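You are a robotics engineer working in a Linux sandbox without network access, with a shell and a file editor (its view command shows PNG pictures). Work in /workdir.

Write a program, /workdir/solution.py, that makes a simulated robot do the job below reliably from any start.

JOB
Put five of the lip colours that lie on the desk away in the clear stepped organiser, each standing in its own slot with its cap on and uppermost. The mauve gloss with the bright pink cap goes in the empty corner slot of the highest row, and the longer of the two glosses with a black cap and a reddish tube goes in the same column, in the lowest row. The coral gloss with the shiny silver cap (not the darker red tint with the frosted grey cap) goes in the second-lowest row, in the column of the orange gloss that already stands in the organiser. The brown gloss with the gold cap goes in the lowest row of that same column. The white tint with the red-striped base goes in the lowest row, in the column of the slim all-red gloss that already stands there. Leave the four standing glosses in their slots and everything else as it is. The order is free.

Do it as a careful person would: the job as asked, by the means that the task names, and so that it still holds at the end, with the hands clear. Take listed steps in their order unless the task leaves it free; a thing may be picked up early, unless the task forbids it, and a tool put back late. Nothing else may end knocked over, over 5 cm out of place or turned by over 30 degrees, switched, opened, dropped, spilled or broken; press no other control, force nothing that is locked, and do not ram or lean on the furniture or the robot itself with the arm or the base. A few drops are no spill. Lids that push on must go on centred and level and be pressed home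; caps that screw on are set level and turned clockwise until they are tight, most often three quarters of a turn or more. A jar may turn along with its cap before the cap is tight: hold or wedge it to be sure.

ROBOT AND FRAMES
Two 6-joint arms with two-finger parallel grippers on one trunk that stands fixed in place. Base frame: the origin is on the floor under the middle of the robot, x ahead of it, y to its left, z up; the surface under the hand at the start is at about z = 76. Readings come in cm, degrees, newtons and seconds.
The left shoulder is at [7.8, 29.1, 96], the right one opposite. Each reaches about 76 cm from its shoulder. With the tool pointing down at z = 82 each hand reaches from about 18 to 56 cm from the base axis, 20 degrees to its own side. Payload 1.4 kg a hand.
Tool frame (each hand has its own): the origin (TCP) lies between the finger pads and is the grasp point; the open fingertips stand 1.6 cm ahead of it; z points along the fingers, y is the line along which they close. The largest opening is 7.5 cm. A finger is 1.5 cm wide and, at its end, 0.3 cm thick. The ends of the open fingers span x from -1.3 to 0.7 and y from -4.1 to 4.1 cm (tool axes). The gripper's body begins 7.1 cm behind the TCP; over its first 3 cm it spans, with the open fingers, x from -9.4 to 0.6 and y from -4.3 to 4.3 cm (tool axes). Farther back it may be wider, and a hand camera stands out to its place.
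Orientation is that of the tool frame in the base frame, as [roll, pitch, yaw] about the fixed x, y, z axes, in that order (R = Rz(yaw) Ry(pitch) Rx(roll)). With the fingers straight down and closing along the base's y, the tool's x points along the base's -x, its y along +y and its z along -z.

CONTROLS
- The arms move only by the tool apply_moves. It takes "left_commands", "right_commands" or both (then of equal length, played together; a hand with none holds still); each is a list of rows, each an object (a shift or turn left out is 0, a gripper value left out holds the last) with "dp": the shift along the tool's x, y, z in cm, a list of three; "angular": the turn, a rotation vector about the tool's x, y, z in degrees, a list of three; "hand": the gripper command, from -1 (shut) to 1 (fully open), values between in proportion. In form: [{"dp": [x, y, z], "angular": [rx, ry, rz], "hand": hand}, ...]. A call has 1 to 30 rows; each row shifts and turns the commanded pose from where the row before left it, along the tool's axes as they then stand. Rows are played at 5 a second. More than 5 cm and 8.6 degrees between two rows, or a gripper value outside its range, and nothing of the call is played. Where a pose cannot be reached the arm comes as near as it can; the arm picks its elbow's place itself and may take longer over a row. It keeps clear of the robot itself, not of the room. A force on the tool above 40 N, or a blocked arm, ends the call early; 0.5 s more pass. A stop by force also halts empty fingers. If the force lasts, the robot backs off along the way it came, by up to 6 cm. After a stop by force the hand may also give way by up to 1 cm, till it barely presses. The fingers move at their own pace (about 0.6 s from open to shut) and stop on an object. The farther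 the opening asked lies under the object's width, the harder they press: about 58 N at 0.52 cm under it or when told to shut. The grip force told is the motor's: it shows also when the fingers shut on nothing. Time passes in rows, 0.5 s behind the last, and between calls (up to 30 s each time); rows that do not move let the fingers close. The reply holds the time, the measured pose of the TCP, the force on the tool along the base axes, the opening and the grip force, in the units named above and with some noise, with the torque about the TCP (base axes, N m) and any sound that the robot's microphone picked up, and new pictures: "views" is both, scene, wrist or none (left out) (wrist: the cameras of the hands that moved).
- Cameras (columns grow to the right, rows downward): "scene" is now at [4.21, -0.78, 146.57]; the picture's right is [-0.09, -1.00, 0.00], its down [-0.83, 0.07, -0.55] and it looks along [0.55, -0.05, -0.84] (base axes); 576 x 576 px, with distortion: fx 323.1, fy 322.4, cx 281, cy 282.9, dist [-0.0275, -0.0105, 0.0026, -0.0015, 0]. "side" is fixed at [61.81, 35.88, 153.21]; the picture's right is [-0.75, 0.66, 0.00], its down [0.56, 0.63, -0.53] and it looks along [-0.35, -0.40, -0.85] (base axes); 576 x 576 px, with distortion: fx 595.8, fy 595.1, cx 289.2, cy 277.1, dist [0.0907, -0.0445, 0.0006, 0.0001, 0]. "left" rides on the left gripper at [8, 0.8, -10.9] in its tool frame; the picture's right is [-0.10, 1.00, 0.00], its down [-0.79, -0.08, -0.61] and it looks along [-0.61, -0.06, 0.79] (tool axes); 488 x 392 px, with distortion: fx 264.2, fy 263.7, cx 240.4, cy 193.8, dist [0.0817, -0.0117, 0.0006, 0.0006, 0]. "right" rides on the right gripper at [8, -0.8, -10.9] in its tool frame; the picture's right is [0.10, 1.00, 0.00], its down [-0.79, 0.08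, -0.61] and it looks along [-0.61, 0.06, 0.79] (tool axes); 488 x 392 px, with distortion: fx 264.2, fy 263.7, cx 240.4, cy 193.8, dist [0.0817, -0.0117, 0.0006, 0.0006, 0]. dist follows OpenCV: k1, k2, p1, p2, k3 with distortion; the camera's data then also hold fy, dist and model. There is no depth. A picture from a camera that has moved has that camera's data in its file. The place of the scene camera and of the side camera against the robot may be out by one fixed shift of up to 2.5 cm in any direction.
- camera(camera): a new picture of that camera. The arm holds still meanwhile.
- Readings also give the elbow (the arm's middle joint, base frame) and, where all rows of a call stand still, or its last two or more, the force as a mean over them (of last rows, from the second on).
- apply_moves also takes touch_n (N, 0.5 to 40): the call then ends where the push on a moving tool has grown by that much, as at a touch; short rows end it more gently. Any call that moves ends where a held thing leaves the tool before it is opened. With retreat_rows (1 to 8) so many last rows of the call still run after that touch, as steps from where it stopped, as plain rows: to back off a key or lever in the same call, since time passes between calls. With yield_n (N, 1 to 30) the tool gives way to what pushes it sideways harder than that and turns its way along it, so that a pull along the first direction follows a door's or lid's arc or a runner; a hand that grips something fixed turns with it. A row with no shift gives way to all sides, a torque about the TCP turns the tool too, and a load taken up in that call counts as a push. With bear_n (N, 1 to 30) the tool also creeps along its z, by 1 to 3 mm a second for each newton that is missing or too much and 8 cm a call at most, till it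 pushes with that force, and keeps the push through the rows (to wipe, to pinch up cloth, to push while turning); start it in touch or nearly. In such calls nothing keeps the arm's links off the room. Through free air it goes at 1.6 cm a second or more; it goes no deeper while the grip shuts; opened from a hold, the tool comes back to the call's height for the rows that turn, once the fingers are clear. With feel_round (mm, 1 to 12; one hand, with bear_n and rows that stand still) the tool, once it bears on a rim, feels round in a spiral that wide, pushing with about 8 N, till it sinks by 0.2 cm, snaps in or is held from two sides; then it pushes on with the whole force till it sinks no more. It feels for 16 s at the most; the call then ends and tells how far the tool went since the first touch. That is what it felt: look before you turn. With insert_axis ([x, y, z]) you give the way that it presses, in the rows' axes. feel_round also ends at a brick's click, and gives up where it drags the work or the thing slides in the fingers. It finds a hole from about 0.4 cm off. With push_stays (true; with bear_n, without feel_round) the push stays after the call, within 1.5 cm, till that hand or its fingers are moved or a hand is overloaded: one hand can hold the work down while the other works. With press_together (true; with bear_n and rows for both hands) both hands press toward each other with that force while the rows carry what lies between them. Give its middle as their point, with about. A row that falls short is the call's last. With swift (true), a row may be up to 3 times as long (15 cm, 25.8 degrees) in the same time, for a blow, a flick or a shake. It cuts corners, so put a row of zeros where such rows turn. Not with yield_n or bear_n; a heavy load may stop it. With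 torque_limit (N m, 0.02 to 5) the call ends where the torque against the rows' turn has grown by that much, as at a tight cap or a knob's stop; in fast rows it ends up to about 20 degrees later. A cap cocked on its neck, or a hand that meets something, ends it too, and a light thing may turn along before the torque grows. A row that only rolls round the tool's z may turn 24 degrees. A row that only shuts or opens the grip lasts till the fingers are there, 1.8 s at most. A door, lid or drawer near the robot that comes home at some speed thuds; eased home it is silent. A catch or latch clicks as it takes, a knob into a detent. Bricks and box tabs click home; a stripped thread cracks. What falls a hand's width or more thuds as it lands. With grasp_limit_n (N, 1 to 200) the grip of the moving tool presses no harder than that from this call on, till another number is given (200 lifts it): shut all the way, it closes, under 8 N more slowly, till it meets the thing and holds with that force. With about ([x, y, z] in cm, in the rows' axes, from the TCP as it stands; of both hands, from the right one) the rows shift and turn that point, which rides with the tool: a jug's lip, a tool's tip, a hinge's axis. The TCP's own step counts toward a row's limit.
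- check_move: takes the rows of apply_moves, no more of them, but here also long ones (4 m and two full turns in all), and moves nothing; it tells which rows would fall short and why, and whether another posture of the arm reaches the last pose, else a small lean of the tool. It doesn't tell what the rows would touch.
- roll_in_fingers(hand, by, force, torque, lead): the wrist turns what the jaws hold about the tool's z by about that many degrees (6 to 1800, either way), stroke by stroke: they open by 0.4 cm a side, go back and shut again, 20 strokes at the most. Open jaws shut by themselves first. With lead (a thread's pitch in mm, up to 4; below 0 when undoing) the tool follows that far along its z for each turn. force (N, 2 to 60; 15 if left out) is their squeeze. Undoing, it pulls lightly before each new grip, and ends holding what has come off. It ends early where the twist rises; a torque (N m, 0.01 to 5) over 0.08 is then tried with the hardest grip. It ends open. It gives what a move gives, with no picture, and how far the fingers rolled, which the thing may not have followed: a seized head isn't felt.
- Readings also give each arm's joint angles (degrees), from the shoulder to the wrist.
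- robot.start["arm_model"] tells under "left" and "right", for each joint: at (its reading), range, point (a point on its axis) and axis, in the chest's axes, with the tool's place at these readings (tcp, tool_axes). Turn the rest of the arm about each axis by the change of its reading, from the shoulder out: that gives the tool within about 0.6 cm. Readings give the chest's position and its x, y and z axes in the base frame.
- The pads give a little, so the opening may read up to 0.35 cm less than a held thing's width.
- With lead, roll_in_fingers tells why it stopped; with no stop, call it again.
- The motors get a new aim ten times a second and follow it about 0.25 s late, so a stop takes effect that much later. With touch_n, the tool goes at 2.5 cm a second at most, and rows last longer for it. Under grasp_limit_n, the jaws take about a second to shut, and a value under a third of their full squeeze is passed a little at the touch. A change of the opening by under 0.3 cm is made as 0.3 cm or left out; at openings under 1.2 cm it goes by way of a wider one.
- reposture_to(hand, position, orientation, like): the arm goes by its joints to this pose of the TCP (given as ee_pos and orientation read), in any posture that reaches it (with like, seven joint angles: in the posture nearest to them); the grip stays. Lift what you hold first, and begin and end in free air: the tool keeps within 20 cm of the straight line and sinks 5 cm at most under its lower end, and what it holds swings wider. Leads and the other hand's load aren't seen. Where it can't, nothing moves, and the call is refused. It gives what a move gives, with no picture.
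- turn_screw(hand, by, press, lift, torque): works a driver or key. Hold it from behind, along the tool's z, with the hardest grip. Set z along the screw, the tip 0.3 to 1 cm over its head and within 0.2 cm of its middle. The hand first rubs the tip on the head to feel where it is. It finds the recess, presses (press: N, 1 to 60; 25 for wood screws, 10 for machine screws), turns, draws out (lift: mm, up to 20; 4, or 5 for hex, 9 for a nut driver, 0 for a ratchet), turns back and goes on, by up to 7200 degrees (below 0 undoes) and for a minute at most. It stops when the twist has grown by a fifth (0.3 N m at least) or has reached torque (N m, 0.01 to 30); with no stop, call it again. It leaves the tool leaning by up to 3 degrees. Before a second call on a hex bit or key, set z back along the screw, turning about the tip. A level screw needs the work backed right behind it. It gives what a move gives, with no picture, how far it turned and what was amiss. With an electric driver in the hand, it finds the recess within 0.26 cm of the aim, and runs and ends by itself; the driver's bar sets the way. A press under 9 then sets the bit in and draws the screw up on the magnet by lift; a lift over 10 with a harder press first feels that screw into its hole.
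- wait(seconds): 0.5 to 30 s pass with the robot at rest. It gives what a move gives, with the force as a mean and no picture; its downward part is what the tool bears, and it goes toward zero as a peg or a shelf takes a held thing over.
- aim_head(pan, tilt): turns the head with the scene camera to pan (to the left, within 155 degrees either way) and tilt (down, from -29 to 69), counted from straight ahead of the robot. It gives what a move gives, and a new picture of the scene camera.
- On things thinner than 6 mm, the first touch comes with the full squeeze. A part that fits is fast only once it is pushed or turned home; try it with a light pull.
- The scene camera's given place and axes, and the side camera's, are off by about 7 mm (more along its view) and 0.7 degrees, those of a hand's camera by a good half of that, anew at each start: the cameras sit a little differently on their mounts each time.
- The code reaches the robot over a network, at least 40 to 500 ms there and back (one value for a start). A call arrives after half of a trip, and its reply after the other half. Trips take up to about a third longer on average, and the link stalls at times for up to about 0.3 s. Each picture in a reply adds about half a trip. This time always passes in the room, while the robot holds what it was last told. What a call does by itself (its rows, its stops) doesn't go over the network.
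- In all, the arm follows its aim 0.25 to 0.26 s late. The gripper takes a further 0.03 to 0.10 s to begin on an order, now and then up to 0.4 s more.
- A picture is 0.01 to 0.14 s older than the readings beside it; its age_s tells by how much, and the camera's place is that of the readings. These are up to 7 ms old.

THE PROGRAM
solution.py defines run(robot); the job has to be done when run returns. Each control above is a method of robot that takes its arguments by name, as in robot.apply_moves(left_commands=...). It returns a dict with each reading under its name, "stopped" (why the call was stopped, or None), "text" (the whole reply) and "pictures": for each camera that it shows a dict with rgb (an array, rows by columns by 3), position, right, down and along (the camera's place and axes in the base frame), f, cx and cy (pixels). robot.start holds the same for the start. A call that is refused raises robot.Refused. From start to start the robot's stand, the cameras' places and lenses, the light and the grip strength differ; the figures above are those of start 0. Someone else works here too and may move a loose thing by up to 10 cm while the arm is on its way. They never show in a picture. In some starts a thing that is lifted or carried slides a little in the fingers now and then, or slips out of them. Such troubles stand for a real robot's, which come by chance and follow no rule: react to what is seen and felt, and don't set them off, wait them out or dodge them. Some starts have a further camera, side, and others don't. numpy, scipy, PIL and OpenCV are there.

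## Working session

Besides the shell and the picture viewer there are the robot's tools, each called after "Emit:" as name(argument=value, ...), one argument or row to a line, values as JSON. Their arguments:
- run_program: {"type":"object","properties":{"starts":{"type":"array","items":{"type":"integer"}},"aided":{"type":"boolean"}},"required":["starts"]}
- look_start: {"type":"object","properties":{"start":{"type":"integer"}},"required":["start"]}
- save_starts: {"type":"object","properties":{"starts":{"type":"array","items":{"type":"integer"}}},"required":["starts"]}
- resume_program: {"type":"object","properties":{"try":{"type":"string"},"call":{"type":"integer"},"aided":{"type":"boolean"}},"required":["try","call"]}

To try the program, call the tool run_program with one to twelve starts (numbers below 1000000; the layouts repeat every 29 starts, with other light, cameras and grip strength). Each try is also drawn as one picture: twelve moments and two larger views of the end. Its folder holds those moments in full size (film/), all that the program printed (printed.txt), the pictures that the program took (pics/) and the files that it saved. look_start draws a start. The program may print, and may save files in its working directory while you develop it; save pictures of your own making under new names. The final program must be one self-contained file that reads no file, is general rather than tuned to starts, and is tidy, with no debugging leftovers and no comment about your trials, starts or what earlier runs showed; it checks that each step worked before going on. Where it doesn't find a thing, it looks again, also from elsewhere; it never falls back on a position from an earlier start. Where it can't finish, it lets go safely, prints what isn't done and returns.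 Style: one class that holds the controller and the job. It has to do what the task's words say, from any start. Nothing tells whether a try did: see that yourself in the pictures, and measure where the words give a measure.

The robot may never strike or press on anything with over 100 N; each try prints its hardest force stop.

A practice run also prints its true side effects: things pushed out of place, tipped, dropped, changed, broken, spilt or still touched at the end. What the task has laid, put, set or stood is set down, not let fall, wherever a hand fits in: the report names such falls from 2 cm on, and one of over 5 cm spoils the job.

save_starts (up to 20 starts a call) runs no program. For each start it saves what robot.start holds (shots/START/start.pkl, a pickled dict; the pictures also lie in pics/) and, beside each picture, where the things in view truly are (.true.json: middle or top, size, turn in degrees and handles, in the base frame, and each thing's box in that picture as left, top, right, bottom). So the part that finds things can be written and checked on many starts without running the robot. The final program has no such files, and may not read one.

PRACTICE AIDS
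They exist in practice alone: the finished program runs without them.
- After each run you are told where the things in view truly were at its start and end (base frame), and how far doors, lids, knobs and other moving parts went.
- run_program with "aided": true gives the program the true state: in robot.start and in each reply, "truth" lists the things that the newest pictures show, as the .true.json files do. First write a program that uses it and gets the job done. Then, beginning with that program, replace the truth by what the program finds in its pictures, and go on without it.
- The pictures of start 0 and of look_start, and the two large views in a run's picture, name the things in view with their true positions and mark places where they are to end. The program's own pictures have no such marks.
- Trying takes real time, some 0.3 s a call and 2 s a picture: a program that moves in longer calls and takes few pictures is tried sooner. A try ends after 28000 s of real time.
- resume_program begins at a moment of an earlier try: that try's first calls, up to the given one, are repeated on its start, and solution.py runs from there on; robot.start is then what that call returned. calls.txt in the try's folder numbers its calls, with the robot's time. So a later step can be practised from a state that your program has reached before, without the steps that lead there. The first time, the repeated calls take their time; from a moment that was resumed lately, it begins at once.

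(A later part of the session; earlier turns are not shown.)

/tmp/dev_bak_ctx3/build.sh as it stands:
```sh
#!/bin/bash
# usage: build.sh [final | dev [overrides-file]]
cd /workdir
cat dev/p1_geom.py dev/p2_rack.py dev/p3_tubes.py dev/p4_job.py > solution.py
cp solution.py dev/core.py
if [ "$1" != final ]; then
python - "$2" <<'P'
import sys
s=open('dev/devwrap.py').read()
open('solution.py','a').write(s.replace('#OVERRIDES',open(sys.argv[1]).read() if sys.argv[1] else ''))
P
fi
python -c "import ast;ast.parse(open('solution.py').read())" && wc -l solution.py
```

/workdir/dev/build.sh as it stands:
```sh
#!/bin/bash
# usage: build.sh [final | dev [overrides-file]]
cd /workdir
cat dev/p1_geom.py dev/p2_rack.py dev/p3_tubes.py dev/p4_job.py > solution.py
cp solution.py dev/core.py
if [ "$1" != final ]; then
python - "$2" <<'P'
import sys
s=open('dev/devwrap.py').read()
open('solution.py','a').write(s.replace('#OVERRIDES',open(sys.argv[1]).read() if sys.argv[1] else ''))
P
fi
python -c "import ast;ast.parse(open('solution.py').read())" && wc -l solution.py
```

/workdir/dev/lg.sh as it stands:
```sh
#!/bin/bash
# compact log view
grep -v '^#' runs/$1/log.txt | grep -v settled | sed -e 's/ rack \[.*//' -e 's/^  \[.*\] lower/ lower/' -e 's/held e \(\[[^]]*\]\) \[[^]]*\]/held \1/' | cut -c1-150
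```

View /workdir/viz/a.png

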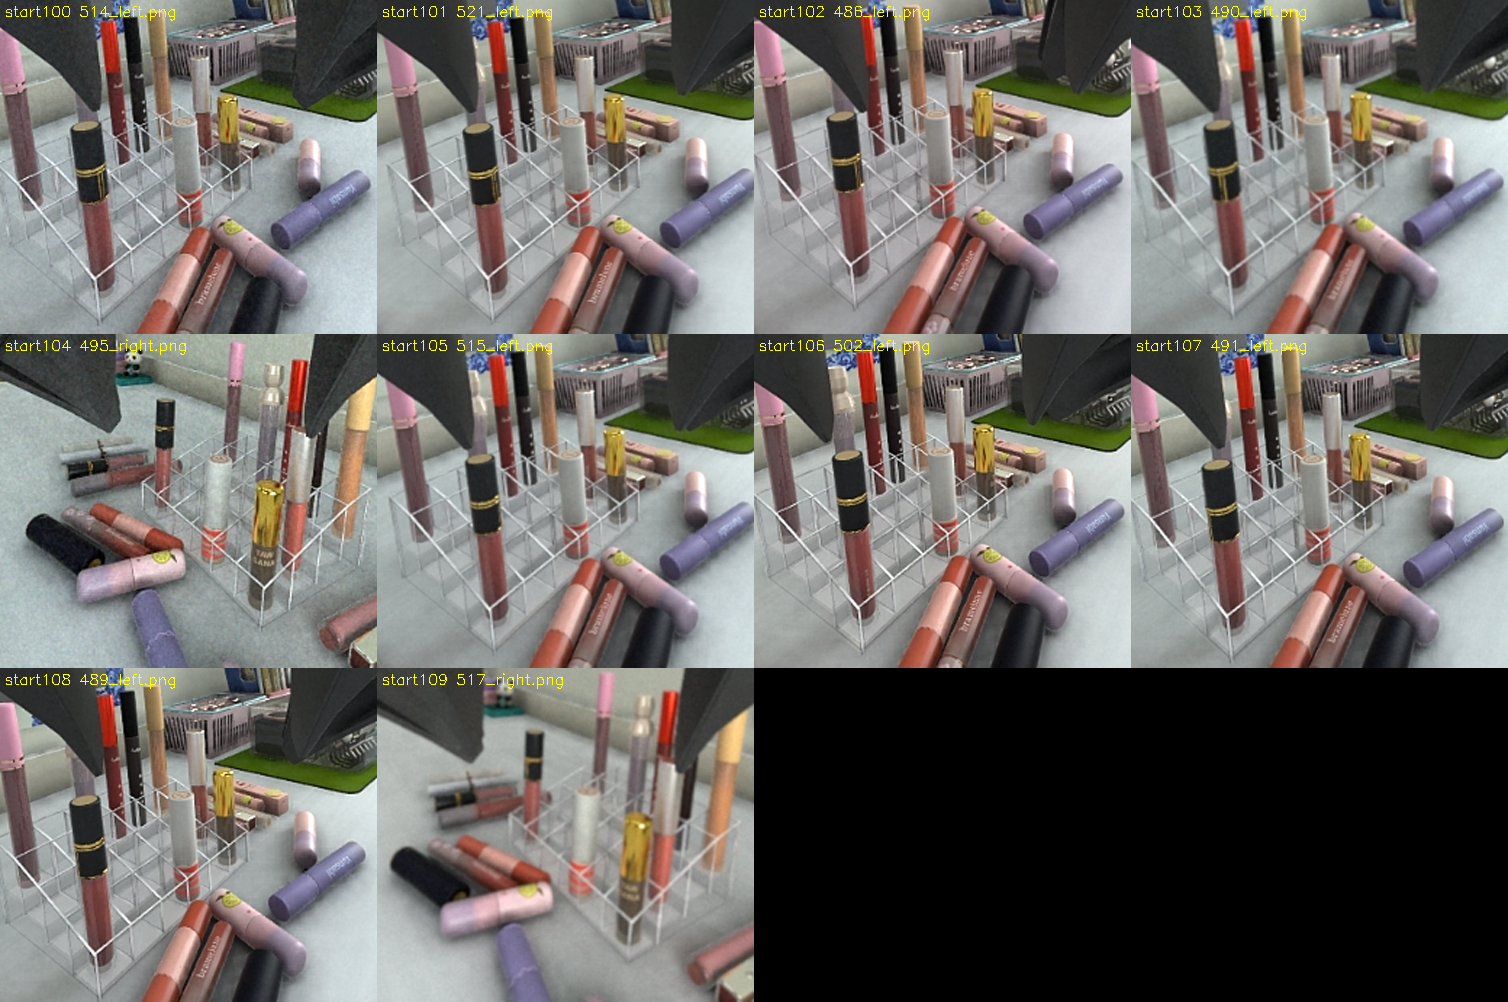

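Emit:
run_program(
  starts=[1201,3377,5848,9013,20456,47771,83020,150934,333331,508262,777017,951443],
)

```text
start 1201: the program ran to its end; ended at 648 s after 447 calls; force stops 0; side effects: none; picture: runs/019_start1201/film.png
truly, at the start (base frame, cm): pink-cap lip gloss middle [37.6, 21.0, 76.7], turned -90.0 degrees; back row first slot top [68.6, 12.6, 78.7], turned -91.0 degrees; silver-cap lip gloss middle [36.2, -3.0, 76.8], turned -90.0 degrees; second row sixth slot top [63.3, 0.2, 77.1], turned -91.0 degrees; long red black-cap lip gloss middle [36.4, 13.0, 76.8], turned -90.0 degrees; front row first slot top [61.1, 12.7, 76.3], turned -91.0 degrees; red-striped lip tint middle [36.8, 5.0, 76.9], turned -90.0 degrees; front row fourth slot top [60.9, 5.2, 76.3], turned -91.0 degrees; gold-cap lip gloss middle [37.6, -11.0, 76.8], turned -90.0 degrees; front row sixth slot top [60.8, 0.2, 76.3], turned -91.0 degrees; long red black-cap lip gloss cap middle [38.9, 13.0, 76.8], turned -90.0 degrees; red-striped lip tint cap middle [39.7, 5.0, 76.9], turned -90.0 degrees; pink-cap lip gloss cap middle [40.5, 21.0, 76.7], turned -90.0 degrees; gold-cap lip gloss cap middle [39.8, -11.0, 76.8], turned -90.0 degrees; silver-cap lip gloss cap middle [38.9, -3.0, 76.8], turned -90.0 degrees; black lipstick middle [51.8, 13.5, 77.0], turned -166.0 degrees
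truly, at the end (base frame, cm): pink-cap lip gloss middle [68.7, 12.5, 83.3], turned 138.0 degrees; back row first slot top [68.6, 12.6, 78.7], turned -91.0 degrees; silver-cap lip gloss middle [63.4, 0.2, 80.3], turned -13.0 degrees; second row sixth slot top [63.3, 0.2, 77.1], turned -91.0 degrees; long red black-cap lip gloss middle [61.1, 12.7, 79.7], turned -118.0 degrees; front row first slot top [61.1, 12.7, 76.3], turned -91.0 degrees; red-striped lip tint middle [61.0, 5.2, 78.1], turned -134.0 degrees; front row fourth slot top [60.9, 5.2, 76.3], turned -91.0 degrees; gold-cap lip gloss middle [60.8, 0.2, 78.9], turned -85.0 degrees; front row sixth slot top [60.8, 0.2, 76.3], turned -91.0 degrees; teal hair claw middle [56.8, -40.9, 78.7], turned -86.0 degrees; teal hair claw jaw middle [58.8, -40.7, 78.0], turned to -0.0 degrees (shut 0.0, open 50.0); maroon hair claw middle [58.1, -29.1, 78.8], turned -98.0 degrees; maroon hair claw jaw middle [60.1, -29.4, 78.1], turned to -0.0 degrees (shut 0.0, open 50.0)
truly, parts that move: teal hair claw jaw turns from 0 (shut) to 50 (open) degrees: -0 at the start, -0 to -0 on the way, -0 at the end; maroon hair claw jaw turns from 0 (shut) to 50 (open) degrees: -0 at the start, -0 to -0 on the way, -0 at the end
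All five lip colours stand in their slots.

start 3377: the program ran to its end; ended at 713 s after 499 calls; force stops 0; side effects: none; picture: runs/019_start3377/film.png
truly, at the start (base frame, cm): pink-cap lip gloss middle [42.6, 16.0, 76.7], turned -90.0 degrees; back row first slot top [73.6, 7.5, 78.7], turned -91.0 degrees; silver-cap lip gloss middle [41.2, -8.0, 76.8], turned -90.0 degrees; second row sixth slot top [68.3, -4.9, 77.1], turned -91.0 degrees; long red black-cap lip gloss middle [41.4, 8.0, 76.8], turned -90.0 degrees; front row first slot top [66.1, 7.7, 76.3], turned -91.0 degrees; red-striped lip tint middle [41.8, 0.0, 76.9], turned -90.0 degrees; front row fourth slot top [65.9, 0.2, 76.3], turned -91.0 degrees; gold-cap lip gloss middle [42.6, -16.0, 76.8], turned -90.0 degrees; front row sixth slot top [65.8, -4.8, 76.3], turned -91.0 degrees; gold-cap lip gloss cap middle [44.8, -16.0, 76.8], turned -90.0 degrees; silver-cap lip gloss cap middle [43.9, -8.0, 76.8], turned -90.0 degrees; long red black-cap lip gloss cap middle [43.9, 8.0, 76.8], turned -90.0 degrees; pink-cap lip gloss cap middle [45.5, 16.0, 76.7], turned -90.0 degrees; red-striped lip tint cap middle [44.7, 0.0, 76.9], turned -90.0 degrees; black lipstick middle [56.8, 8.5, 77.0], turned -166.0 degrees
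truly, at the end (base frame, cm): pink-cap lip gloss middle [73.9, 7.4, 83.3], turned -138.0 degrees; back row first slot top [73.6, 7.5, 78.7], turned -91.0 degrees; silver-cap lip gloss middle [68.4, -4.8, 80.3], turned 44.0 degrees; second row sixth slot top [68.3, -4.9, 77.1], turned -91.0 degrees; long red black-cap lip gloss middle [66.1, 7.7, 79.7], turned -130.0 degrees; front row first slot top [66.1, 7.7, 76.3], turned -91.0 degrees; red-striped lip tint middle [66.0, 0.3, 78.1], turned -110.0 degrees; front row fourth slot top [65.9, 0.2, 76.3], turned -91.0 degrees; gold-cap lip gloss middle [65.7, -4.8, 78.9], turned -44.0 degrees; front row sixth slot top [65.8, -4.8, 76.3], turned -91.0 degrees; teal hair claw middle [61.8, -45.9, 78.7], turned -86.0 degrees
truly, parts that move: maroon hair claw jaw turns from 0 (shut) to 50 (open) degrees: -0 at the start, -0 to -0 on the way, -0 at the end
Setback: the right arm stopped in row 7 (right hand): the held thing left the tool; the commanded pose is now the measured one.
All five lip colours stand in their slots.

start 5848: the program ran to its end; ended at 750 s after 479 calls; force stops 0; side effects: none; picture: runs/019_start5848/film.png
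truly, at the start (base frame, cm): pink-cap lip gloss middle [37.6, 16.0, 76.7], turned -90.0 degrees; back row first slot top [68.6, 7.5, 78.7], turned -91.0 degrees; silver-cap lip gloss middle [36.2, -8.0, 76.8], turned -90.0 degrees; second row sixth slot top [63.3, -4.9, 77.1], turned -91.0 degrees; long red black-cap lip gloss middle [36.4, 8.0, 76.8], turned -90.0 degrees; front row first slot top [61.1, 7.7, 76.3], turned -91.0 degrees; red-striped lip tint middle [36.8, 0.0, 76.9], turned -90.0 degrees; front row fourth slot top [60.9, 0.2, 76.3], turned -91.0 degrees; gold-cap lip gloss middle [37.6, -16.0, 76.8], turned -90.0 degrees; front row sixth slot top [60.8, -4.8, 76.3], turned -91.0 degrees; gold-cap lip gloss cap middle [39.8, -16.0, 76.8], turned -90.0 degrees; silver-cap lip gloss cap middle [38.9, -8.0, 76.8], turned -90.0 degrees; long red black-cap lip gloss cap middle [38.9, 8.0, 76.8], turned -90.0 degrees; pink-cap lip gloss cap middle [40.5, 16.0, 76.7], turned -90.0 degrees; red-striped lip tint cap middle [39.7, 0.0, 76.9], turned -90.0 degrees; black lipstick middle [51.8, 8.5, 77.0], turned -166.0 degrees
truly, at the end (base frame, cm): pink-cap lip gloss middle [68.6, 7.5, 83.3], turned -113.0 degrees; back row first slot top [68.6, 7.5, 78.7], turned -91.0 degrees; silver-cap lip gloss middle [63.3, -4.8, 80.3], turned 4.0 degrees; second row sixth slot top [63.3, -4.9, 77.1], turned -91.0 degrees; long red black-cap lip gloss middle [61.0, 7.7, 79.7], turned 161.0 degrees; front row first slot top [61.1, 7.7, 76.3], turned -91.0 degrees; red-striped lip tint middle [61.0, 0.3, 78.1], turned -42.0 degrees; front row fourth slot top [60.9, 0.2, 76.3], turned -91.0 degrees; gold-cap lip gloss middle [60.7, -4.7, 78.9], turned -36.0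 degrees; front row sixth slot top [60.8, -4.8, 76.3], turned -91.0 degrees; teal hair claw middle [56.8, -45.9, 78.7], turned -86.0 degrees; maroon hair claw middle [58.1, -34.1, 78.8], turned -98.0 degrees; teal hair claw jaw middle [58.8, -45.7, 78.0], turned to -0.0 degrees (shut 0.0, open 50.0); crusted cream lip oil cap middle [60.9, 23.5, 76.8], turned 81.0 degrees; maroon hair claw jaw middle [60.1, -34.4, 78.1], turned to -0.0 degrees (shut 0.0, open 50.0); crusted white lip tint cap middle [61.1, 21.6, 76.6], turned 82.0 degrees
truly, parts that move: teal hair claw jaw turns from 0 (shut) to 50 (open) degrees: -0 at the start, -0 to -0 on the way, -0 at the end; maroon hair claw jaw turns from 0 (shut) to 50 (open) degrees: -0 at the start, -0 to -0 on the way, -0 at the end
Setback: the right arm stopped in row 7 (right hand): the held thing left the tool; the commanded pose is now the measured one.
All five lip colours stand in their slots.

start 9013: the program ran to its end; ended at 748 s after 552 calls; force stops 0; side effects: none; picture: runs/019_start9013/film.png
truly, at the start (base frame, cm): pink-cap lip gloss middle [42.6, 16.0, 76.7], turned -90.0 degrees; back row first slot top [73.6, 7.5, 78.7], turned -91.0 degrees; silver-cap lip gloss middle [41.2, -8.0, 76.8], turned -90.0 degrees; second row sixth slot top [68.3, -4.9, 77.1], turned -91.0 degrees; long red black-cap lip gloss middle [41.4, 8.0, 76.8], turned -90.0 degrees; front row first slot top [66.1, 7.7, 76.3], turned -91.0 degrees; red-striped lip tint middle [41.8, 0.0, 76.9], turned -90.0 degrees; front row fourth slot top [65.9, 0.2, 76.3], turned -91.0 degrees; gold-cap lip gloss middle [42.6, -16.0, 76.8], turned -90.0 degrees; front row sixth slot top [65.8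, -4.8, 76.3], turned -91.0 degrees; silver-cap lip gloss cap middle [43.9, -8.0, 76.8], turned -90.0 degrees; gold-cap lip gloss cap middle [44.8, -16.0, 76.8], turned -90.0 degrees; long red black-cap lip gloss cap middle [43.9, 8.0, 76.8], turned -90.0 degrees; red-striped lip tint cap middle [44.7, 0.0, 76.9], turned -90.0 degrees; pink-cap lip gloss cap middle [45.5, 16.0, 76.7], turned -90.0 degrees; purple lip cream middle [58.1, -7.3, 76.8], turned -13.0 degrees
truly, at the end (base frame, cm): pink-cap lip gloss middle [73.8, 7.5, 83.3], turned -118.0 degrees; back row first slot top [73.6, 7.5, 78.7], turned -91.0 degrees; silver-cap lip gloss middle [68.4, -4.8, 80.3], turned -72.0 degrees; second row sixth slot top [68.3, -4.9, 77.1], turned -91.0 degrees; long red black-cap lip gloss middle [66.2, 7.7, 79.7], turned 133.0 degrees; front row first slot top [66.1, 7.7, 76.3], turned -91.0 degrees; red-striped lip tint middle [65.9, 0.3, 78.1], turned -55.0 degrees; front row fourth slot top [65.9, 0.2, 76.3], turned -91.0 degrees; gold-cap lip gloss middle [65.8, -4.7, 78.9], turned -133.0 degrees; front row sixth slot top [65.8, -4.8, 76.3], turned -91.0 degrees; teal hair claw middle [61.8, -45.9, 78.7], turned -86.0 degrees; maroon hair claw middle [63.1, -34.1, 78.8], turned -98.0 degrees; teal hair claw jaw middle [63.8, -45.7, 78.0], turned to -0.0 degrees (shut 0.0, open 50.0)
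truly, parts that move: teal hair claw jaw turns from 0 (shut) to 50 (open) degrees: -0 at the start, -0 to -0 on the way, -0 at the end; maroon hair claw jaw turns from 0 (shut) to 50 (open) degrees: -0 at the start, -0 to -0 on the way, -0 at the end
Setback: the left arm stopped in row 4 (left hand): the held thing left the tool; the commanded pose is now the measured one.
Setback: the right arm stopped in row 7 (right hand): the held thing left the tool; the commanded pose is now the measured one.
All five lip colours stand in their slots.

start 20456: the program ran to its end; ended at 716 s after 451 calls; force stops 0; side effects: none; picture: runs/019_start20456/film.png
truly, at the start (base frame, cm): pink-cap lip gloss middle [37.6, 11.0, 76.7], turned -90.0 degrees; back row first slot top [68.6, 2.5, 78.7], turned -91.0 degrees; silver-cap lip gloss middle [36.2, -13.0, 76.8], turned -90.0 degrees; second row sixth slot top [63.3, -9.9, 77.1], turned -91.0 degrees; long red black-cap lip gloss middle [36.4, 3.0, 76.8], turned -90.0 degrees; front row first slot top [61.1, 2.7, 76.3], turned -91.0 degrees; red-striped lip tint middle [36.8, -5.0, 76.9], turned -90.0 degrees; front row fourth slot top [60.9, -4.8, 76.3], turned -91.0 degrees; gold-cap lip gloss middle [37.6, -21.0, 76.8], turned -90.0 degrees; front row sixth slot top [60.8, -9.8, 76.3], turned -91.0 degrees; gold-cap lip gloss cap middle [39.8, -21.0, 76.8], turned -90.0 degrees; silver-cap lip gloss cap middle [38.9, -13.0, 76.8], turned -90.0 degrees; red-striped lip tint cap middle [39.7, -5.0, 76.9], turned -90.0 degrees; purple lip cream middle [53.1, -12.3, 76.8], turned -13.0 degrees; lilac-cap lip gloss cap middle [56.1, -14.9, 76.9], turned 22.0 degrees; lilac-cap lip gloss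 middle [56.9, -16.7, 76.9], turned 22.0 degrees
truly, at the end (base frame, cm): pink-cap lip gloss middle [69.0, 2.4, 83.3], turned -137.0 degrees; back row first slot top [68.6, 2.5, 78.7], turned -91.0 degrees; silver-cap lip gloss middle [63.4, -9.7, 80.3], turned -49.0 degrees; second row sixth slot top [63.3, -9.9, 77.1], turned -91.0 degrees; long red black-cap lip gloss middle [61.1, 2.7, 79.7], turned -139.0 degrees; front row first slot top [61.1, 2.7, 76.3], turned -91.0 degrees; red-striped lip tint middle [61.0, -4.7, 78.1], turned -65.0 degrees; front row fourth slot top [60.9, -4.8, 76.3], turned -91.0 degrees; gold-cap lip gloss middle [60.8, -9.7, 78.9], turned -68.0 degrees; front row sixth slot top [60.8, -9.8, 76.3], turned -91.0 degrees; maroon hair claw middle [58.1, -39.1, 78.8], turned -98.0 degrees; teal hair claw middle [56.8, -50.9, 78.7], turned -86.0 degrees; maroon hair claw jaw middle [60.1, -39.4, 78.1], turned to -0.0 degrees (shut 0.0, open 50.0); teal hair claw jaw middle [58.8, -50.7, 78.0], turned to -0.0 degrees (shut 0.0, open 50.0); clear box lid middle [64.4, -45.2, 83.8], turned -96.0 degrees
truly, parts that move: maroon hair claw jaw turns from 0 (shut) to 50 (open) degrees: -0 at the start, -0 to -0 on the way, -0 at the end; teal hair claw jaw turns from 0 (shut) to 50 (open) degrees: -0 at the start, -0 to -0 on the way, -0 at the end
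All five lip colours stand in their slots.

start 47771: the program ran to its end; ended at 652 s after 464 calls; force stops 0; side effects: none; picture: runs/019_start47771/film.png
truly, at the start (base frame, cm): pink-cap lip gloss middle [42.6, 16.0, 76.7], turned -90.0 degrees; back row first slot top [73.6, 7.5, 78.7], turned -91.0 degrees; silver-cap lip gloss middle [41.2, -8.0, 76.8], turned -90.0 degrees; second row sixth slot top [68.3, -4.9, 77.1], turned -91.0 degrees; long red black-cap lip gloss middle [41.4, 8.0, 76.8], turned -90.0 degrees; front row first slot top [66.1, 7.7, 76.3], turned -91.0 degrees; red-striped lip tint middle [41.8, 0.0, 76.9], turned -90.0 degrees; front row fourth slot top [65.9, 0.2, 76.3], turned -91.0 degrees; gold-cap lip gloss middle [42.6, -16.0, 76.8], turned -90.0 degrees; front row sixth slot top [65.8, -4.8, 76.3], turned -91.0 degrees; silver-cap lip gloss cap middle [43.9, -8.0, 76.8], turned -90.0 degrees; gold-cap lip gloss cap middle [44.8, -16.0, 76.8], turned -90.0 degrees; red-striped lip tint cap middle [44.7, 0.0, 76.9], turned -90.0 degrees; long red black-cap lip gloss cap middle [43.9, 8.0, 76.8], turned -90.0 degrees; purple lip cream middle [58.1, -7.3, 76.8], turned -13.0 degrees; purple lip cream cap middle [58.6, -5.2, 76.8], turned -13.0 degrees
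truly, at the end (base frame, cm): pink-cap lip gloss middle [73.9, 7.4, 83.3], turned -107.0 degrees; back row first slot top [73.6, 7.5, 78.7], turned -91.0 degrees; silver-cap lip gloss middle [68.4, -4.7, 80.3], turned -68.0 degrees; second row sixth slot top [68.3, -4.9, 77.1], turned -91.0 degrees; long red black-cap lip gloss middle [66.1, 7.6, 79.7], turned 168.0 degrees; front row first slot top [66.1, 7.7, 76.3], turned -91.0 degrees; red-striped lip tint middle [65.9, 0.2, 78.1], turned -65.0 degrees; front row fourth slot top [65.9, 0.2, 76.3], turned -91.0 degrees; gold-cap lip gloss middle [65.8, -4.7, 78.9], turned -93.0 degrees; front row sixth slot top [65.8, -4.8, 76.3], turned -91.0 degrees; teal hair claw middle [61.8, -45.9, 78.7], turned -86.0 degrees
truly, parts that move: maroon hair claw jaw turns from 0 (shut) to 50 (open) degrees: -0 at the start, -0 to -0 on the way, -0 at the end
All five lip colours stand in their slots.

start 83020: the program ran to its end; ended at 1109 s after 724 calls; force stops 1, the hardest at 48 N; side effects: none; picture: runs/019_start83020/film.png
truly, at the start (base frame, cm): pink-cap lip gloss middle [37.6, 21.0, 76.7], turned -90.0 degrees; back row first slot top [68.6, 12.6, 78.7], turned -91.0 degrees; silver-cap lip gloss middle [36.2, -3.0, 76.8], turned -90.0 degrees; second row sixth slot top [63.3, 0.2, 77.1], turned -91.0 degrees; long red black-cap lip gloss middle [36.4, 13.0, 76.8], turned -90.0 degrees; front row first slot top [61.1, 12.7, 76.3], turned -91.0 degrees; red-striped lip tint middle [36.8, 5.0, 76.9], turned -90.0 degrees; front row fourth slot top [60.9, 5.2, 76.3], turned -91.0 degrees; gold-cap lip gloss middle [37.6, -11.0, 76.8], turned -90.0 degrees; front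 row sixth slot top [60.8, 0.2, 76.3], turned -91.0 degrees; long red black-cap lip gloss cap middle [38.9, 13.0, 76.8], turned -90.0 degrees; silver-cap lip gloss cap middle [38.9, -3.0, 76.8], turned -90.0 degrees; gold-cap lip gloss cap middle [39.8, -11.0, 76.8], turned -90.0 degrees; pink-cap lip gloss cap middle [40.5, 21.0, 76.7], turned -90.0 degrees; red-striped lip tint cap middle [39.7, 5.0, 76.9], turned -90.0 degrees; black lipstick middle [51.8, 13.5, 77.0], turned -166.0 degrees
truly, at the end (base frame, cm): pink-cap lip gloss middle [68.5, 12.5, 83.3], turned 176.0 degrees; back row first slot top [68.6, 12.6, 78.7], turned -91.0 degrees; silver-cap lip gloss middle [63.4, 0.4, 80.3], turned -60.0 degrees; second row sixth slot top [63.3, 0.2, 77.1], turned -91.0 degrees; long red black-cap lip gloss middle [61.1, 12.7, 79.7], turned -147.0 degrees; front row first slot top [61.1, 12.7, 76.3], turned -91.0 degrees; red-striped lip tint middle [60.9, 5.2, 78.1], turned -103.0 degrees; front row fourth slot top [60.9, 5.2, 76.3], turned -91.0 degrees; gold-cap lip gloss middle [60.8, 0.3, 78.9], turned -62.0 degrees; front row sixth slot top [60.8, 0.2, 76.3], turned -91.0 degrees; teal hair claw middle [56.8, -40.9, 78.7], turned -86.0 degrees; teal hair claw jaw middle [58.8, -40.7, 78.0], turned to -0.0 degrees (shut 0.0, open 50.0); maroon hair claw middle [58.1, -29.1, 78.8], turned -98.0 degrees; maroon hair claw jaw middle [60.1, -29.4, 78.1], turned to -0.0 degrees (shut 0.0, open 50.0); clear box lid middle [64.4, -35.2, 83.8], turned -96.0 degrees; crusted cream lip oil cap middle [60.9, 28.5, 76.8], turned 81.0 degrees
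truly, parts that move: teal hair claw jaw turns from 0 (shut) to 50 (open) degrees: -0 at the start, -0 to -0 on the way, -0 at the end; maroon hair claw jaw turns from 0 (shut) to 50 (open) degrees: -0 at the start, -0 to -0 on the way, -0 at the end
Setback: the long gloss with the black cap would not line up with its slot.
Setback: the long gloss with the black cap would not line up with its slot.
Setback: the long gloss with the black cap would not line up with its slot.
Setback: the left arm stopped in row 3 (left hand): the force on the tool passed its limit at 48 N (the readings are from after the stop); the commanded pose is now the measured one.
Setback: the left arm stopped in row 4 (left hand): the arm was blocked; the commanded pose is now the measured one.
Setback: the left hand does not get to its place.
All five lip colours stand in their slots.

start 150934: the program ran to its end; ended at 724 s after 517 calls; force stops 0; side effects: none; picture: runs/019_start150934/film.png
truly, at the start (base frame, cm): pink-cap lip gloss middle [42.6, 16.0, 76.7], turned -90.0 degrees; back row first slot top [73.6, 7.6, 78.7], turned -91.0 degrees; silver-cap lip gloss middle [41.2, -8.0, 76.8], turned -90.0 degrees; second row sixth slot top [68.3, -4.8, 77.1], turned -91.0 degrees; long red black-cap lip gloss middle [41.4, 8.0, 76.8], turned -90.0 degrees; front row first slot top [66.1, 7.7, 76.3], turned -91.0 degrees; red-striped lip tint middle [41.8, 0.0, 76.9], turned -90.0 degrees; front row fourth slot top [65.9, 0.2, 76.3], turned -91.0 degrees; gold-cap lip gloss middle [42.6, -16.0, 76.8], turned -90.0 degrees; front row sixth slot top [65.8, -4.8, 76.3], turned -91.0 degrees; long red black-cap lip gloss cap middle [43.9, 8.0, 76.8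], turned -90.0 degrees; pink-cap lip gloss cap middle [45.5, 16.0, 76.7], turned -90.0 degrees; red-striped lip tint cap middle [44.7, 0.0, 76.9], turned -90.0 degrees; silver-cap lip gloss cap middle [43.9, -8.0, 76.8], turned -90.0 degrees; gold-cap lip gloss cap middle [44.8, -16.0, 76.8], turned -90.0 degrees; black lipstick middle [56.8, 8.5, 77.0], turned -166.0 degrees
truly, at the end (base frame, cm): pink-cap lip gloss middle [73.9, 7.6, 83.3], turned -49.0 degrees; back row first slot top [73.6, 7.6, 78.7], turned -91.0 degrees; silver-cap lip gloss middle [68.3, -4.7, 80.3], turned -35.0 degrees; second row sixth slot top [68.3, -4.8, 77.1], turned -91.0 degrees; long red black-cap lip gloss middle [66.1, 7.7, 79.7], turned -112.0 degrees; front row first slot top [66.1, 7.7, 76.3], turned -91.0 degrees; red-striped lip tint middle [66.0, 0.4, 78.1], turned -60.0 degrees; front row fourth slot top [65.9, 0.2, 76.3], turned -91.0 degrees; gold-cap lip gloss middle [65.7, -4.8, 78.9], turned -78.0 degrees; front row sixth slot top [65.8, -4.8, 76.3], turned -91.0 degrees; teal hair claw middle [61.8, -45.9, 78.7], turned -86.0 degrees
truly, parts that move: maroon hair claw jaw turns from 0 (shut) to 50 (open) degrees: -0 at the start, -0 to -0 on the way, -0 at the end
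Setback: the left arm stopped in row 7 (left hand): the held thing left the tool; the commanded pose is now the measured one.
Setback: the right arm stopped in row 7 (right hand): the held thing left the tool; the commanded pose is now the measured one.
All five lip colours stand in their slots.

start 333331: the program ran to its end; ended at 709 s after 442 calls; force stops 0; side effects: none; picture: runs/019_start333331/film.png
truly, at the start (base frame, cm): pink-cap lip gloss middle [32.6, 16.0, 76.7], turned -90.0 degrees; back row first slot top [63.6, 7.5, 78.7], turned -91.0 degrees; silver-cap lip gloss middle [31.2, -8.0, 76.8], turned -90.0 degrees; second row sixth slot top [58.3, -4.9, 77.1], turned -91.0 degrees; long red black-cap lip gloss middle [31.4, 8.0, 76.8], turned -90.0 degrees; front row first slot top [56.1, 7.7, 76.3], turned -91.0 degrees; red-striped lip tint middle [31.8, 0.0, 76.9], turned -90.0 degrees; front row fourth slot top [55.9, 0.2, 76.3], turned -91.0 degrees; gold-cap lip gloss middle [32.6, -16.0, 76.8], turned -90.0 degrees; front row sixth slot top [55.8, -4.8, 76.3], turned -91.0 degrees; long red black-cap lip gloss cap middle [33.9, 8.0, 76.8], turned -90.0 degrees; pink-cap lip gloss cap middle [35.5, 16.0, 76.7], turned -90.0 degrees; gold-cap lip gloss cap middle [34.8, -16.0, 76.8], turned -90.0 degrees; red-striped lip tint cap middle [34.7, 0.0, 76.9], turned -90.0 degrees; silver-cap lip gloss cap middle [33.9, -8.0, 76.8], turned -90.0 degrees; black lipstick middle [46.8, 8.5, 77.0], turned -166.0 degrees
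truly, at the end (base frame, cm): pink-cap lip gloss middle [63.6, 7.5, 83.3], turned -126.0 degrees; back row first slot top [63.6, 7.5, 78.7], turned -91.0 degrees; silver-cap lip gloss middle [58.4, -4.7, 80.3], turned -65.0 degrees; second row sixth slot top [58.3, -4.9, 77.1], turned -91.0 degrees; long red black-cap lip gloss middle [56.1, 7.7, 79.7], turned -119.0 degrees; front row first slot top [56.1, 7.7, 76.3], turned -91.0 degrees; red-striped lip tint middle [55.9, 0.3, 78.1], turned -59.0 degrees; front row fourth slot top [55.9, 0.2, 76.3], turned -91.0 degrees; gold-cap lip gloss middle [55.8, -4.7, 78.9], turned -62.0 degrees; front row sixth slot top [55.8, -4.8, 76.3], turned -91.0 degrees; teal hair claw middle [51.8, -45.9, 78.7], turned -86.0 degrees; maroon hair claw middle [53.1, -34.1, 78.8], turned -98.0 degrees; teal hair claw jaw middle [53.8, -45.7, 78.0], turned to -0.0 degrees (shut 0.0, open 50.0); maroon hair claw jaw middle [55.1, -34.4, 78.1], turned to -0.0 degrees (shut 0.0, open 50.0); clear box lid middle [59.4, -40.2, 83.8], turned -96.0 degrees; cream hair claw middle [57.9, -43.0, 78.8], turned -102.0 degrees
truly, parts that move: teal hair claw jaw turns from 0 (shut) to 50 (open) degrees: -0 at the start, -0 to -0 on the way, -0 at the end; maroon hair claw jaw turns from 0 (shut) to 50 (open) degrees: -0 at the start, -0 to -0 on the way, -0 at the end
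All five lip colours stand in their slots.

start 508262: the program ran to its end; ended at 780 s after 517 calls; force stops 0; side effects: none; picture: runs/019_start508262/film.png
truly, at the start (base frame, cm): pink-cap lip gloss middle [42.6, 16.0, 76.7], turned -90.0 degrees; back row first slot top [73.6, 7.5, 78.7], turned -91.0 degrees; silver-cap lip gloss middle [41.2, -8.0, 76.8], turned -90.0 degrees; second row sixth slot top [68.3, -4.9, 77.1], turned -91.0 degrees; long red black-cap lip gloss middle [41.4, 8.0, 76.8], turned -90.0 degrees; front row first slot top [66.1, 7.7, 76.3], turned -91.0 degrees; red-striped lip tint middle [41.8, 0.0, 76.9], turned -90.0 degrees; front row fourth slot top [65.9, 0.2, 76.3], turned -91.0 degrees; gold-cap lip gloss middle [42.6, -16.0, 76.8], turned -90.0 degrees; front row sixth slot top [65.8, -4.8, 76.3], turned -91.0 degrees; silver-cap lip gloss cap middle [43.9, -8.0, 76.8], turned -90.0 degrees; gold-cap lip gloss cap middle [44.8, -16.0, 76.8], turned -90.0 degrees; red-striped lip tint cap middle [44.7, 0.0, 76.9], turned -90.0 degrees; long red black-cap lip gloss cap middle [43.9, 8.0, 76.8], turned -90.0 degrees; purple lip cream middle [58.1, -7.3, 76.8], turned -13.0 degrees; purple lip cream cap middle [58.6, -5.2, 76.8], turned -13.0 degrees
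truly, at the end (base frame, cm): pink-cap lip gloss middle [73.9, 7.5, 83.3], turned -109.0 degrees; back row first slot top [73.6, 7.5, 78.7], turned -91.0 degrees; silver-cap lip gloss middle [68.4, -4.9, 80.3], turned -63.0 degrees; second row sixth slot top [68.3, -4.9, 77.1], turned -91.0 degrees; long red black-cap lip gloss middle [66.1, 7.7, 79.7], turned -106.0 degrees; front row first slot top [66.1, 7.7, 76.3], turned -91.0 degrees; red-striped lip tint middle [66.1, 0.4, 78.1], turned 3.0 degrees; front row fourth slot top [65.9, 0.2, 76.3], turned -91.0 degrees; gold-cap lip gloss middle [65.7, -4.7, 78.9], turned -50.0 degrees; front row sixth slot top [65.8, -4.8, 76.3], turned -91.0 degrees; teal hair claw middle [61.8, -45.9, 78.7], turned -86.0 degrees
truly, parts that move: maroon hair claw jaw turns from 0 (shut) to 50 (open) degrees: -0 at the start, -0 to -0 on the way, -0 at the end
Setback: the white tint with the striped base has slid too far in the fingers.
All five lip colours stand in their slots.

start 777017: the program ran to its end; ended at 650 s after 441 calls; force stops 0; side effects: none; picture: runs/019_start777017/film.png
truly, at the start (base frame, cm): pink-cap lip gloss middle [32.6, 16.0, 76.7], turned -90.0 degrees; back row first slot top [63.6, 7.5, 78.7], turned -91.0 degrees; silver-cap lip gloss middle [31.2, -8.0, 76.8], turned -90.0 degrees; second row sixth slot top [58.3, -4.9, 77.1], turned -91.0 degrees; long red black-cap lip gloss middle [31.4, 8.0, 76.8], turned -90.0 degrees; front row first slot top [56.1, 7.7, 76.3], turned -91.0 degrees; red-striped lip tint middle [31.8, 0.0, 76.9], turned -90.0 degrees; front row fourth slot top [55.9, 0.2, 76.3], turned -91.0 degrees; gold-cap lip gloss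 middle [32.6, -16.0, 76.8], turned -90.0 degrees; front row sixth slot top [55.8, -4.8, 76.3], turned -91.0 degrees; silver-cap lip gloss cap middle [33.9, -8.0, 76.8], turned -90.0 degrees; long red black-cap lip gloss cap middle [33.9, 8.0, 76.8], turned -90.0 degrees; gold-cap lip gloss cap middle [34.8, -16.0, 76.8], turned -90.0 degrees; pink-cap lip gloss cap middle [35.5, 16.0, 76.7], turned -90.0 degrees; red-striped lip tint cap middle [34.7, 0.0, 76.9], turned -90.0 degrees; black lipstick middle [46.8, 8.5, 77.0], turned -166.0 degrees
truly, at the end (base frame, cm): pink-cap lip gloss middle [63.7, 7.5, 83.3], turned -110.0 degrees; back row first slot top [63.6, 7.5, 78.7], turned -91.0 degrees; silver-cap lip gloss middle [58.3, -4.7, 80.3], turned -57.0 degrees; second row sixth slot top [58.3, -4.9, 77.1], turned -91.0 degrees; long red black-cap lip gloss middle [56.0, 7.7, 79.7], turned -135.0 degrees; front row first slot top [56.1, 7.7, 76.3], turned -91.0 degrees; red-striped lip tint middle [56.0, 0.3, 78.1], turned -56.0 degrees; front row fourth slot top [55.9, 0.2, 76.3], turned -91.0 degrees; gold-cap lip gloss middle [55.8, -4.7, 78.9], turned -63.0 degrees; front row sixth slot top [55.8, -4.8, 76.3], turned -91.0 degrees; teal hair claw middle [51.8, -45.9, 78.7], turned -86.0 degrees; maroon hair claw middle [53.1, -34.1, 78.8], turned -98.0 degrees; teal hair claw jaw middle [53.8, -45.7, 78.0], turned to -0.0 degrees (shut 0.0, open 50.0); maroon hair claw jaw middle [55.1, -34.4, 78.1], turned to -0.0 degrees (shut 0.0, open 50.0); clear box lid middle [59.4, -40.2, 83.8], turned -96.0 degrees; cream hair claw middle [57.9, -43.0, 78.8], turned -102.0 degrees
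truly, parts that move: teal hair claw jaw turns from 0 (shut) to 50 (open) degrees: -0 at the start, -0 to -0 on the way, -0 at the end; maroon hair claw jaw turns from 0 (shut) to 50 (open) degrees: -0 at the start, -0 to -0 on the way, -0 at the end
All five lip colours stand in their slots.

start 951443: the program ran to its end; ended at 659 s after 479 calls; force stops 0; side effects: none; picture: runs/019_start951443/film.png
truly, at the start (base frame, cm): pink-cap lip gloss middle [37.6, 11.0, 76.7], turned -90.0 degrees; back row first slot top [68.6, 2.5, 78.7], turned -91.0 degrees; silver-cap lip gloss middle [36.2, -13.0, 76.8], turned -90.0 degrees; second row sixth slot top [63.3, -9.9, 77.1], turned -91.0 degrees; long red black-cap lip gloss middle [36.4, 3.0, 76.8], turned -90.0 degrees; front row first slot top [61.1, 2.7, 76.3], turned -91.0 degrees; red-striped lip tint middle [36.8, -5.0, 76.9], turned -90.0 degrees; front row fourth slot top [60.9, -4.8, 76.3], turned -91.0 degrees; gold-cap lip gloss middle [37.6, -21.0, 76.8], turned -90.0 degrees; front row sixth slot top [60.8, -9.8, 76.3], turned -91.0 degrees; silver-cap lip gloss cap middle [38.9, -13.0, 76.8], turned -90.0 degrees; gold-cap lip gloss cap middle [39.8, -21.0, 76.8], turned -90.0 degrees; red-striped lip tint cap middle [39.7, -5.0, 76.9], turned -90.0 degrees; long red black-cap lip gloss cap middle [38.9, 3.0, 76.8], turned -90.0 degrees; pink-cap lip gloss cap middle [40.5, 11.0, 76.7], turned -90.0 degrees; purple lip cream middle [53.1, -12.3, 76.8], turned -13.0 degrees
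truly, at the end (base frame, cm): pink-cap lip gloss middle [68.5, 2.6, 83.3], turned -131.0 degrees; back row first slot top [68.6, 2.5, 78.7], turned -91.0 degrees; silver-cap lip gloss middle [63.5, -9.7, 80.3], turned -68.0 degrees; second row sixth slot top [63.3, -9.9, 77.1], turned -91.0 degrees; long red black-cap lip gloss middle [61.1, 2.7, 79.7], turned -110.0 degrees; front row first slot top [61.1, 2.7, 76.3], turned -91.0 degrees; red-striped lip tint middle [61.0, -4.7, 78.1], turned -64.0 degrees; front row fourth slot top [60.9, -4.8, 76.3], turned -91.0 degrees; gold-cap lip gloss middle [60.7, -9.7, 78.9], turned -72.0 degrees; front row sixth slot top [60.8, -9.8, 76.3], turned -91.0 degrees; maroon hair claw middle [58.1, -39.1, 78.8], turned -98.0 degrees; teal hair claw middle [56.8, -50.9, 78.7], turned -86.0 degrees; maroon hair claw jaw middle [60.1, -39.4, 78.1], turned to -0.0 degrees (shut 0.0, open 50.0); teal hair claw jaw middle [58.8, -50.7, 78.0], turned to -0.0 degrees (shut 0.0, open 50.0); clear box lid middle [64.4, -45.2, 83.8], turned -96.0 degrees
truly, parts that move: maroon hair claw jaw turns from 0 (shut) to 50 (open) degrees: -0 at the start, -0 to -0 on the way, -0 at the end; teal hair claw jaw turns from 0 (shut) to 50 (open) degrees: -0 at the start, -0 to -0 on the way, -0 at the end
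All five lip colours stand in their slots.
```

```bash
cd /workdir; dev/build.sh dev
```

```text
1434 solution.py
```

Emit:
run_program(
  starts=[83020],
  aided=true,
)

```text
start 83020: the program ran to its end; ended at 1315 s after 868 calls; force stops 0; side effects: none; picture: runs/020_start83020/film.png
truly, at the start (base frame, cm): pink-cap lip gloss middle [37.6, 21.0, 76.7], turned -90.0 degrees; back row first slot top [68.6, 12.6, 78.7], turned -91.0 degrees; silver-cap lip gloss middle [36.2, -3.0, 76.8], turned -90.0 degrees; second row sixth slot top [63.3, 0.2, 77.1], turned -91.0 degrees; long red black-cap lip gloss middle [36.4, 13.0, 76.8], turned -90.0 degrees; front row first slot top [61.1, 12.7, 76.3], turned -91.0 degrees; red-striped lip tint middle [36.8, 5.0, 76.9], turned -90.0 degrees; front row fourth slot top [60.9, 5.2, 76.3], turned -91.0 degrees; gold-cap lip gloss middle [37.6, -11.0, 76.8], turned -90.0 degrees; front row sixth slot top [60.8, 0.2, 76.3], turned -91.0 degrees; long red black-cap lip gloss cap middle [38.9, 13.0, 76.8], turned -90.0 degrees; silver-cap lip gloss cap middle [38.9, -3.0, 76.8], turned -90.0 degrees; gold-cap lip gloss cap middle [39.8, -11.0, 76.8], turned -90.0 degrees; pink-cap lip gloss cap middle [40.5, 21.0, 76.7], turned -90.0 degrees; red-striped lip tint cap middle [39.7, 5.0, 76.9], turned -90.0 degrees; black lipstick middle [51.8, 13.5, 77.0], turned -166.0 degrees
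truly, at the end (base frame, cm): pink-cap lip gloss middle [68.4, 12.5, 83.3], turned -97.0 degrees; back row first slot top [68.2, 12.6, 78.7], turned -90.0 degrees; silver-cap lip gloss middle [63.3, 0.3, 80.3], turned -53.0 degrees; second row sixth slot top [63.2, 0.1, 77.1], turned -90.0 degrees; long red black-cap lip gloss middle [60.7, 12.6, 79.7], turned -106.0 degrees; front row first slot top [60.7, 12.6, 76.3], turned -90.0 degrees; red-striped lip tint middle [60.7, 5.1, 78.1], turned -109.0 degrees; front row fourth slot top [60.7, 5.1, 76.3], turned -90.0 degrees; gold-cap lip gloss middle [60.6, 0.1, 78.9], turned -61.0 degrees; front row sixth slot top [60.7, 0.1, 76.3], turned -90.0 degrees; teal hair claw middle [56.8, -40.9, 78.7], turned -86.0 degrees; teal hair claw jaw middle [58.8, -40.7, 78.0], turned to -0.0 degrees (shut 0.0, open 50.0); maroon hair claw middle [58.1, -29.1, 78.8], turned -98.0 degrees; maroon hair claw jaw middle [60.1, -29.4, 78.1], turned to -0.0 degrees (shut 0.0, open 50.0); clear box lid middle [64.4, -35.2, 83.8], turned -96.0 degrees; cream hair claw middle [62.9, -38.0, 78.8], turned -102.0 degrees
truly, parts that move: teal hair claw jaw turns from 0 (shut) to 50 (open) degrees: -0 at the start, -0 to -0 on the way, -0 at the end; maroon hair claw jaw turns from 0 (shut) to 50 (open) degrees: -0 at the start, -0 to -0 on the way, -0 at the end
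Setback: the long gloss with the black cap would not line up with its slot.
Setback: the long gloss with the black cap would not line up with its slot.
Setback: the left hand does not get to its place.
Setback: the long gloss with the black cap would not go into its slot.
Setback: the long gloss with the black cap would not line up with its slot.
All five lip colours stand in their slots.
```

```bash
cd /workdir; grep -n "=====\|!!!!!" runs/020_start83020/log.txt | cut -c1-140; dev/lg.sh 020_start83020 | sed -n '1,/setback/p' | cut -c1-150 | tail -62
```

```text
3:===== mauve gloss with the pink cap
81:===== long gloss with the black cap
158:!!!!! setback the long gloss with the black cap would not line up with its slot #201
225:!!!!! setback the long gloss with the black cap would not line up with its slot #266
268:!!!!! setback the left hand does not get to its place #308
351:!!!!! setback the long gloss with the black cap would not go into its slot #446
418:!!!!! setback the long gloss with the black cap would not line up with its slot #512
490:===== coral gloss with the silver cap
560:===== brown gloss with the gold cap
621:===== white tint with the striped base
  pic3 reg left first True [0.53 0.84] d [-0.66  1.68  1.27] [ 1.88  0.58 -2.33]
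  pic4 reg left  True [0.5  0.83] d [ 0.22 -0.19 -0.15] [-0.59 -1.1  -0.43]
  pic5 reg left  True [0.48 0.81] d [-0.36  0.27 -0.25] [ 0.31 -0.18  0.19]
  pic7 reg right first True [0.61 0.92] d [1.72 1.79 1.34] [ 2.67 -2.76 -0.71]
  pic8 reg right  True [0.64 0.97] d [-0.3   0.11  0.13] [ 0.09  0.54 -0.13]
  pic9 reg right  True [0.51 0.84] d [ 0.19  0.17 -0.32] [-0.13  0.23  0.01]
  slots [(3, 0), (0, 0), (1, 5), (0, 5), (0, 3)]
  pic10 reg scene first True [0.38 0.76] d [-1.14 -2.55  1.14] [-0.39  0.35 -0.29]
  pic11 spot scene e 0.55 [37.29 20.69 76.82] yaw -1 err [-1.91 -0.22 -1.91 -0.4 ]
  pic12 spot left e 0.60 [38.28 20.74 76.82] yaw -0 err [-0.92 -0.22 -0.92 -0.29]
  pic13 spot left e 0.58 [38.27 20.84 76.82] yaw 0 err [-0.93 -0.16 -0.93 -0.15]
  touch: tips at [75.82 75.82 75.82 75.82] desk 76.12
  short by 1.8
  touch: tips at [75.99 75.99 75.99 75.98] desk 76.05
  pic14 reg right  True [0.45 0.91] d [ 0.05 -0.01  0.1 ] [ 0.17 -0.04 -0.03]
  pic15 spot left e 0.67 [29.64 26.96 76.74] yaw 50 err [-1.04 -0.11 -1.18  0.  ]
  pic16 spot left e 0.68 [29.65 26.91 76.74] yaw 50 err [-1.03 -0.15 -1.16 -0.04]
  touch: tips at [76.66 76.67 76.01 76.02] desk 76.04
  pic17 reg left  True [0.19 0.82] d [ 0.09 -0.03 -0.02] [ 0.09 -0.05 -0.16]
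  pic18 reg right  True [0.46 0.92] d [-0.07  0.    0.01] [0.06 0.06 0.05]
  pic19 reg left  False [-0.    0.29] d [0. 0. 0.] [ 0.  0. -0.]
  held [0.34 0.33] moved [-0.31 -0.01  0.35] turn -1.7 miss [ 0.88 -0.14  6.31] lean [-2.55  0.35] err [-0.08 -0.1   0.  ]
  pic20 reg right  True [0.46 0.92] d [-0.01 -0.02 -0.01] [-0.01  0.    0.01]
  pic21 reg left  False [0.   0.32] d [0. 0. 0.] [0. 0. 0.]
  held [0.35 0.33] moved [-0.01  0.    0.05] turn -0.1 miss [ 0.14 -0.06  5.73] lean [-0.38 -0.04] err [-0.05 -0.1  -0.07]
 lower True #96
  pic22 reg right  True [0.44 0.9 ] d [ 0.    0.01 -0.  ] [ 0.07 -0.01  0.  ]
  pic23 reg left  True [0.15 0.8 ] d [-0.1   0.   -0.08] [-0.14 -0.09  0.02]
  held [0.36 0.33] moved [ 0.05  0.   -0.08] turn 0.5 miss [-0.09  0.06  4.03] lean [ 0.4  -0.44] err [-0.09  0.02 -0.07]
 lower True #106
  pic24 reg right  True [0.44 0.9 ] d [-0. -0.  0.] [ 0.06 -0.03  0.01]
  pic25 reg left  True [0.22 0.78] d [-0.04  0.01 -0.01] [-0.07 -0.14 -0.06]
  held [0.35 0.26] moved [0.01 0.01 0.05] turn -0.1 miss [-0.    0.02  1.57] lean [ 0.13 -0.4 ] err [ 0.   -0.02 -0.13]
 lower True #114
  pic26 reg right  True [0.46 0.93] d [-0.02 -0.01 -0.03] [ 0.03  0.03 -0.02]
  in slot 0.52
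===== long gloss with the black cap
  pic27 spot scene e 0.48 [35.86 12.78 76.85] yaw -0 err [-2.14 -0.2  -2.14 -0.24]
  pic28 spot left e 0.58 [37.08 12.59 76.85] yaw -0 err [-0.92 -0.41 -0.92 -0.41]
  pic29 spot left e 0.60 [36.97 12.55 76.85] yaw 0 err [-1.03 -0.46 -1.03 -0.44]
  touch: tips at [75.96 75.96 75.97 75.96] desk 76.05
  short by 1.9
  touch: tips at [76.01 76.   76.01 75.99] desk 76.04
  pic30 reg right  True [0.55 0.89] d [0.11 0.11 0.13] [ 0.13 -0.04 -0.06]
  pic31 spot left e 0.60 [29.75 27.22 76.85] yaw 50 err [-1.33 -0.06 -1.15 -0.21]
  pic32 spot left e 0.61 [29.8  27.19 76.85] yaw 50 err [-1.28 -0.09 -1.1  -0.24]
  touch: tips at [76.7  76.73 76.04 76.07] desk 76.05
  pic33 reg left  True [0.38 0.72] d [0.05 0.   0.04] [-0.12 -0.11 -0.01]
  pic34 reg right  True [0.58 0.93] d [-0.04  0.   -0.  ] [ 0.04 -0.01  0.01]
  pic35 reg left  True [0.42 0.76] d [-0.02  0.02 -0.05] [-0.22 -0.09  0.  ]
  held [0.56 0.54] moved [0.01 0.05 0.07] turn 0.5 miss [-1.1   0.45  5.26] lean [ 0.32 -0.66] err [-0.13 -0.   -0.04]
  pic36 reg right  True [0.57 0.93] d [-0.02  0.   -0.01] [0.03 0.03 0.01]
  pic37 reg left  True [0.41 0.75] d [-0.01 -0.   -0.02] [-0.01  0.02 -0.01]
  held [0.56 0.53] moved [ 0.01 -0.01 -0.01] turn 0.2 miss [-1.07  0.4   5.25] lean [ 0.46 -0.65] err [ 0.04  0.04 -0.05]
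  pic38 reg right  True [0.58 0.93] d [-0.02 -0.02 -0.03] [-0.05  0.03 -0.01]
  pic39 reg left  True [0.41 0.76] d [ 0.03 -0.01  0.01] [-0.05 -0.08 -0.03]
  held [0.56 0.53] moved [-0.01 -0.01 -0.01] turn -0.1 miss [-1.04  0.34  5.28] lean [ 0.35 -0.61] err [-0.17 -0.02 -0.02]
  pic40 reg right  True [0.57 0.92] d [-0.01  0.   -0.  ] [ 0.    0.02 -0.  ]
  pic41 reg left  True [0.41 0.76] d [-0.01  0.02 -0.  ] [-0.01 -0.01  0.01]
  held [0.56 0.52] moved [-0.05 -0.   -0.02] turn 0.0 miss [-1.01  0.31  5.34] lean [ 0.33 -0.67] err [-0.14  0.05  0.04]

!!!!! setback the long gloss with the black cap would not line up with its slot #201
```

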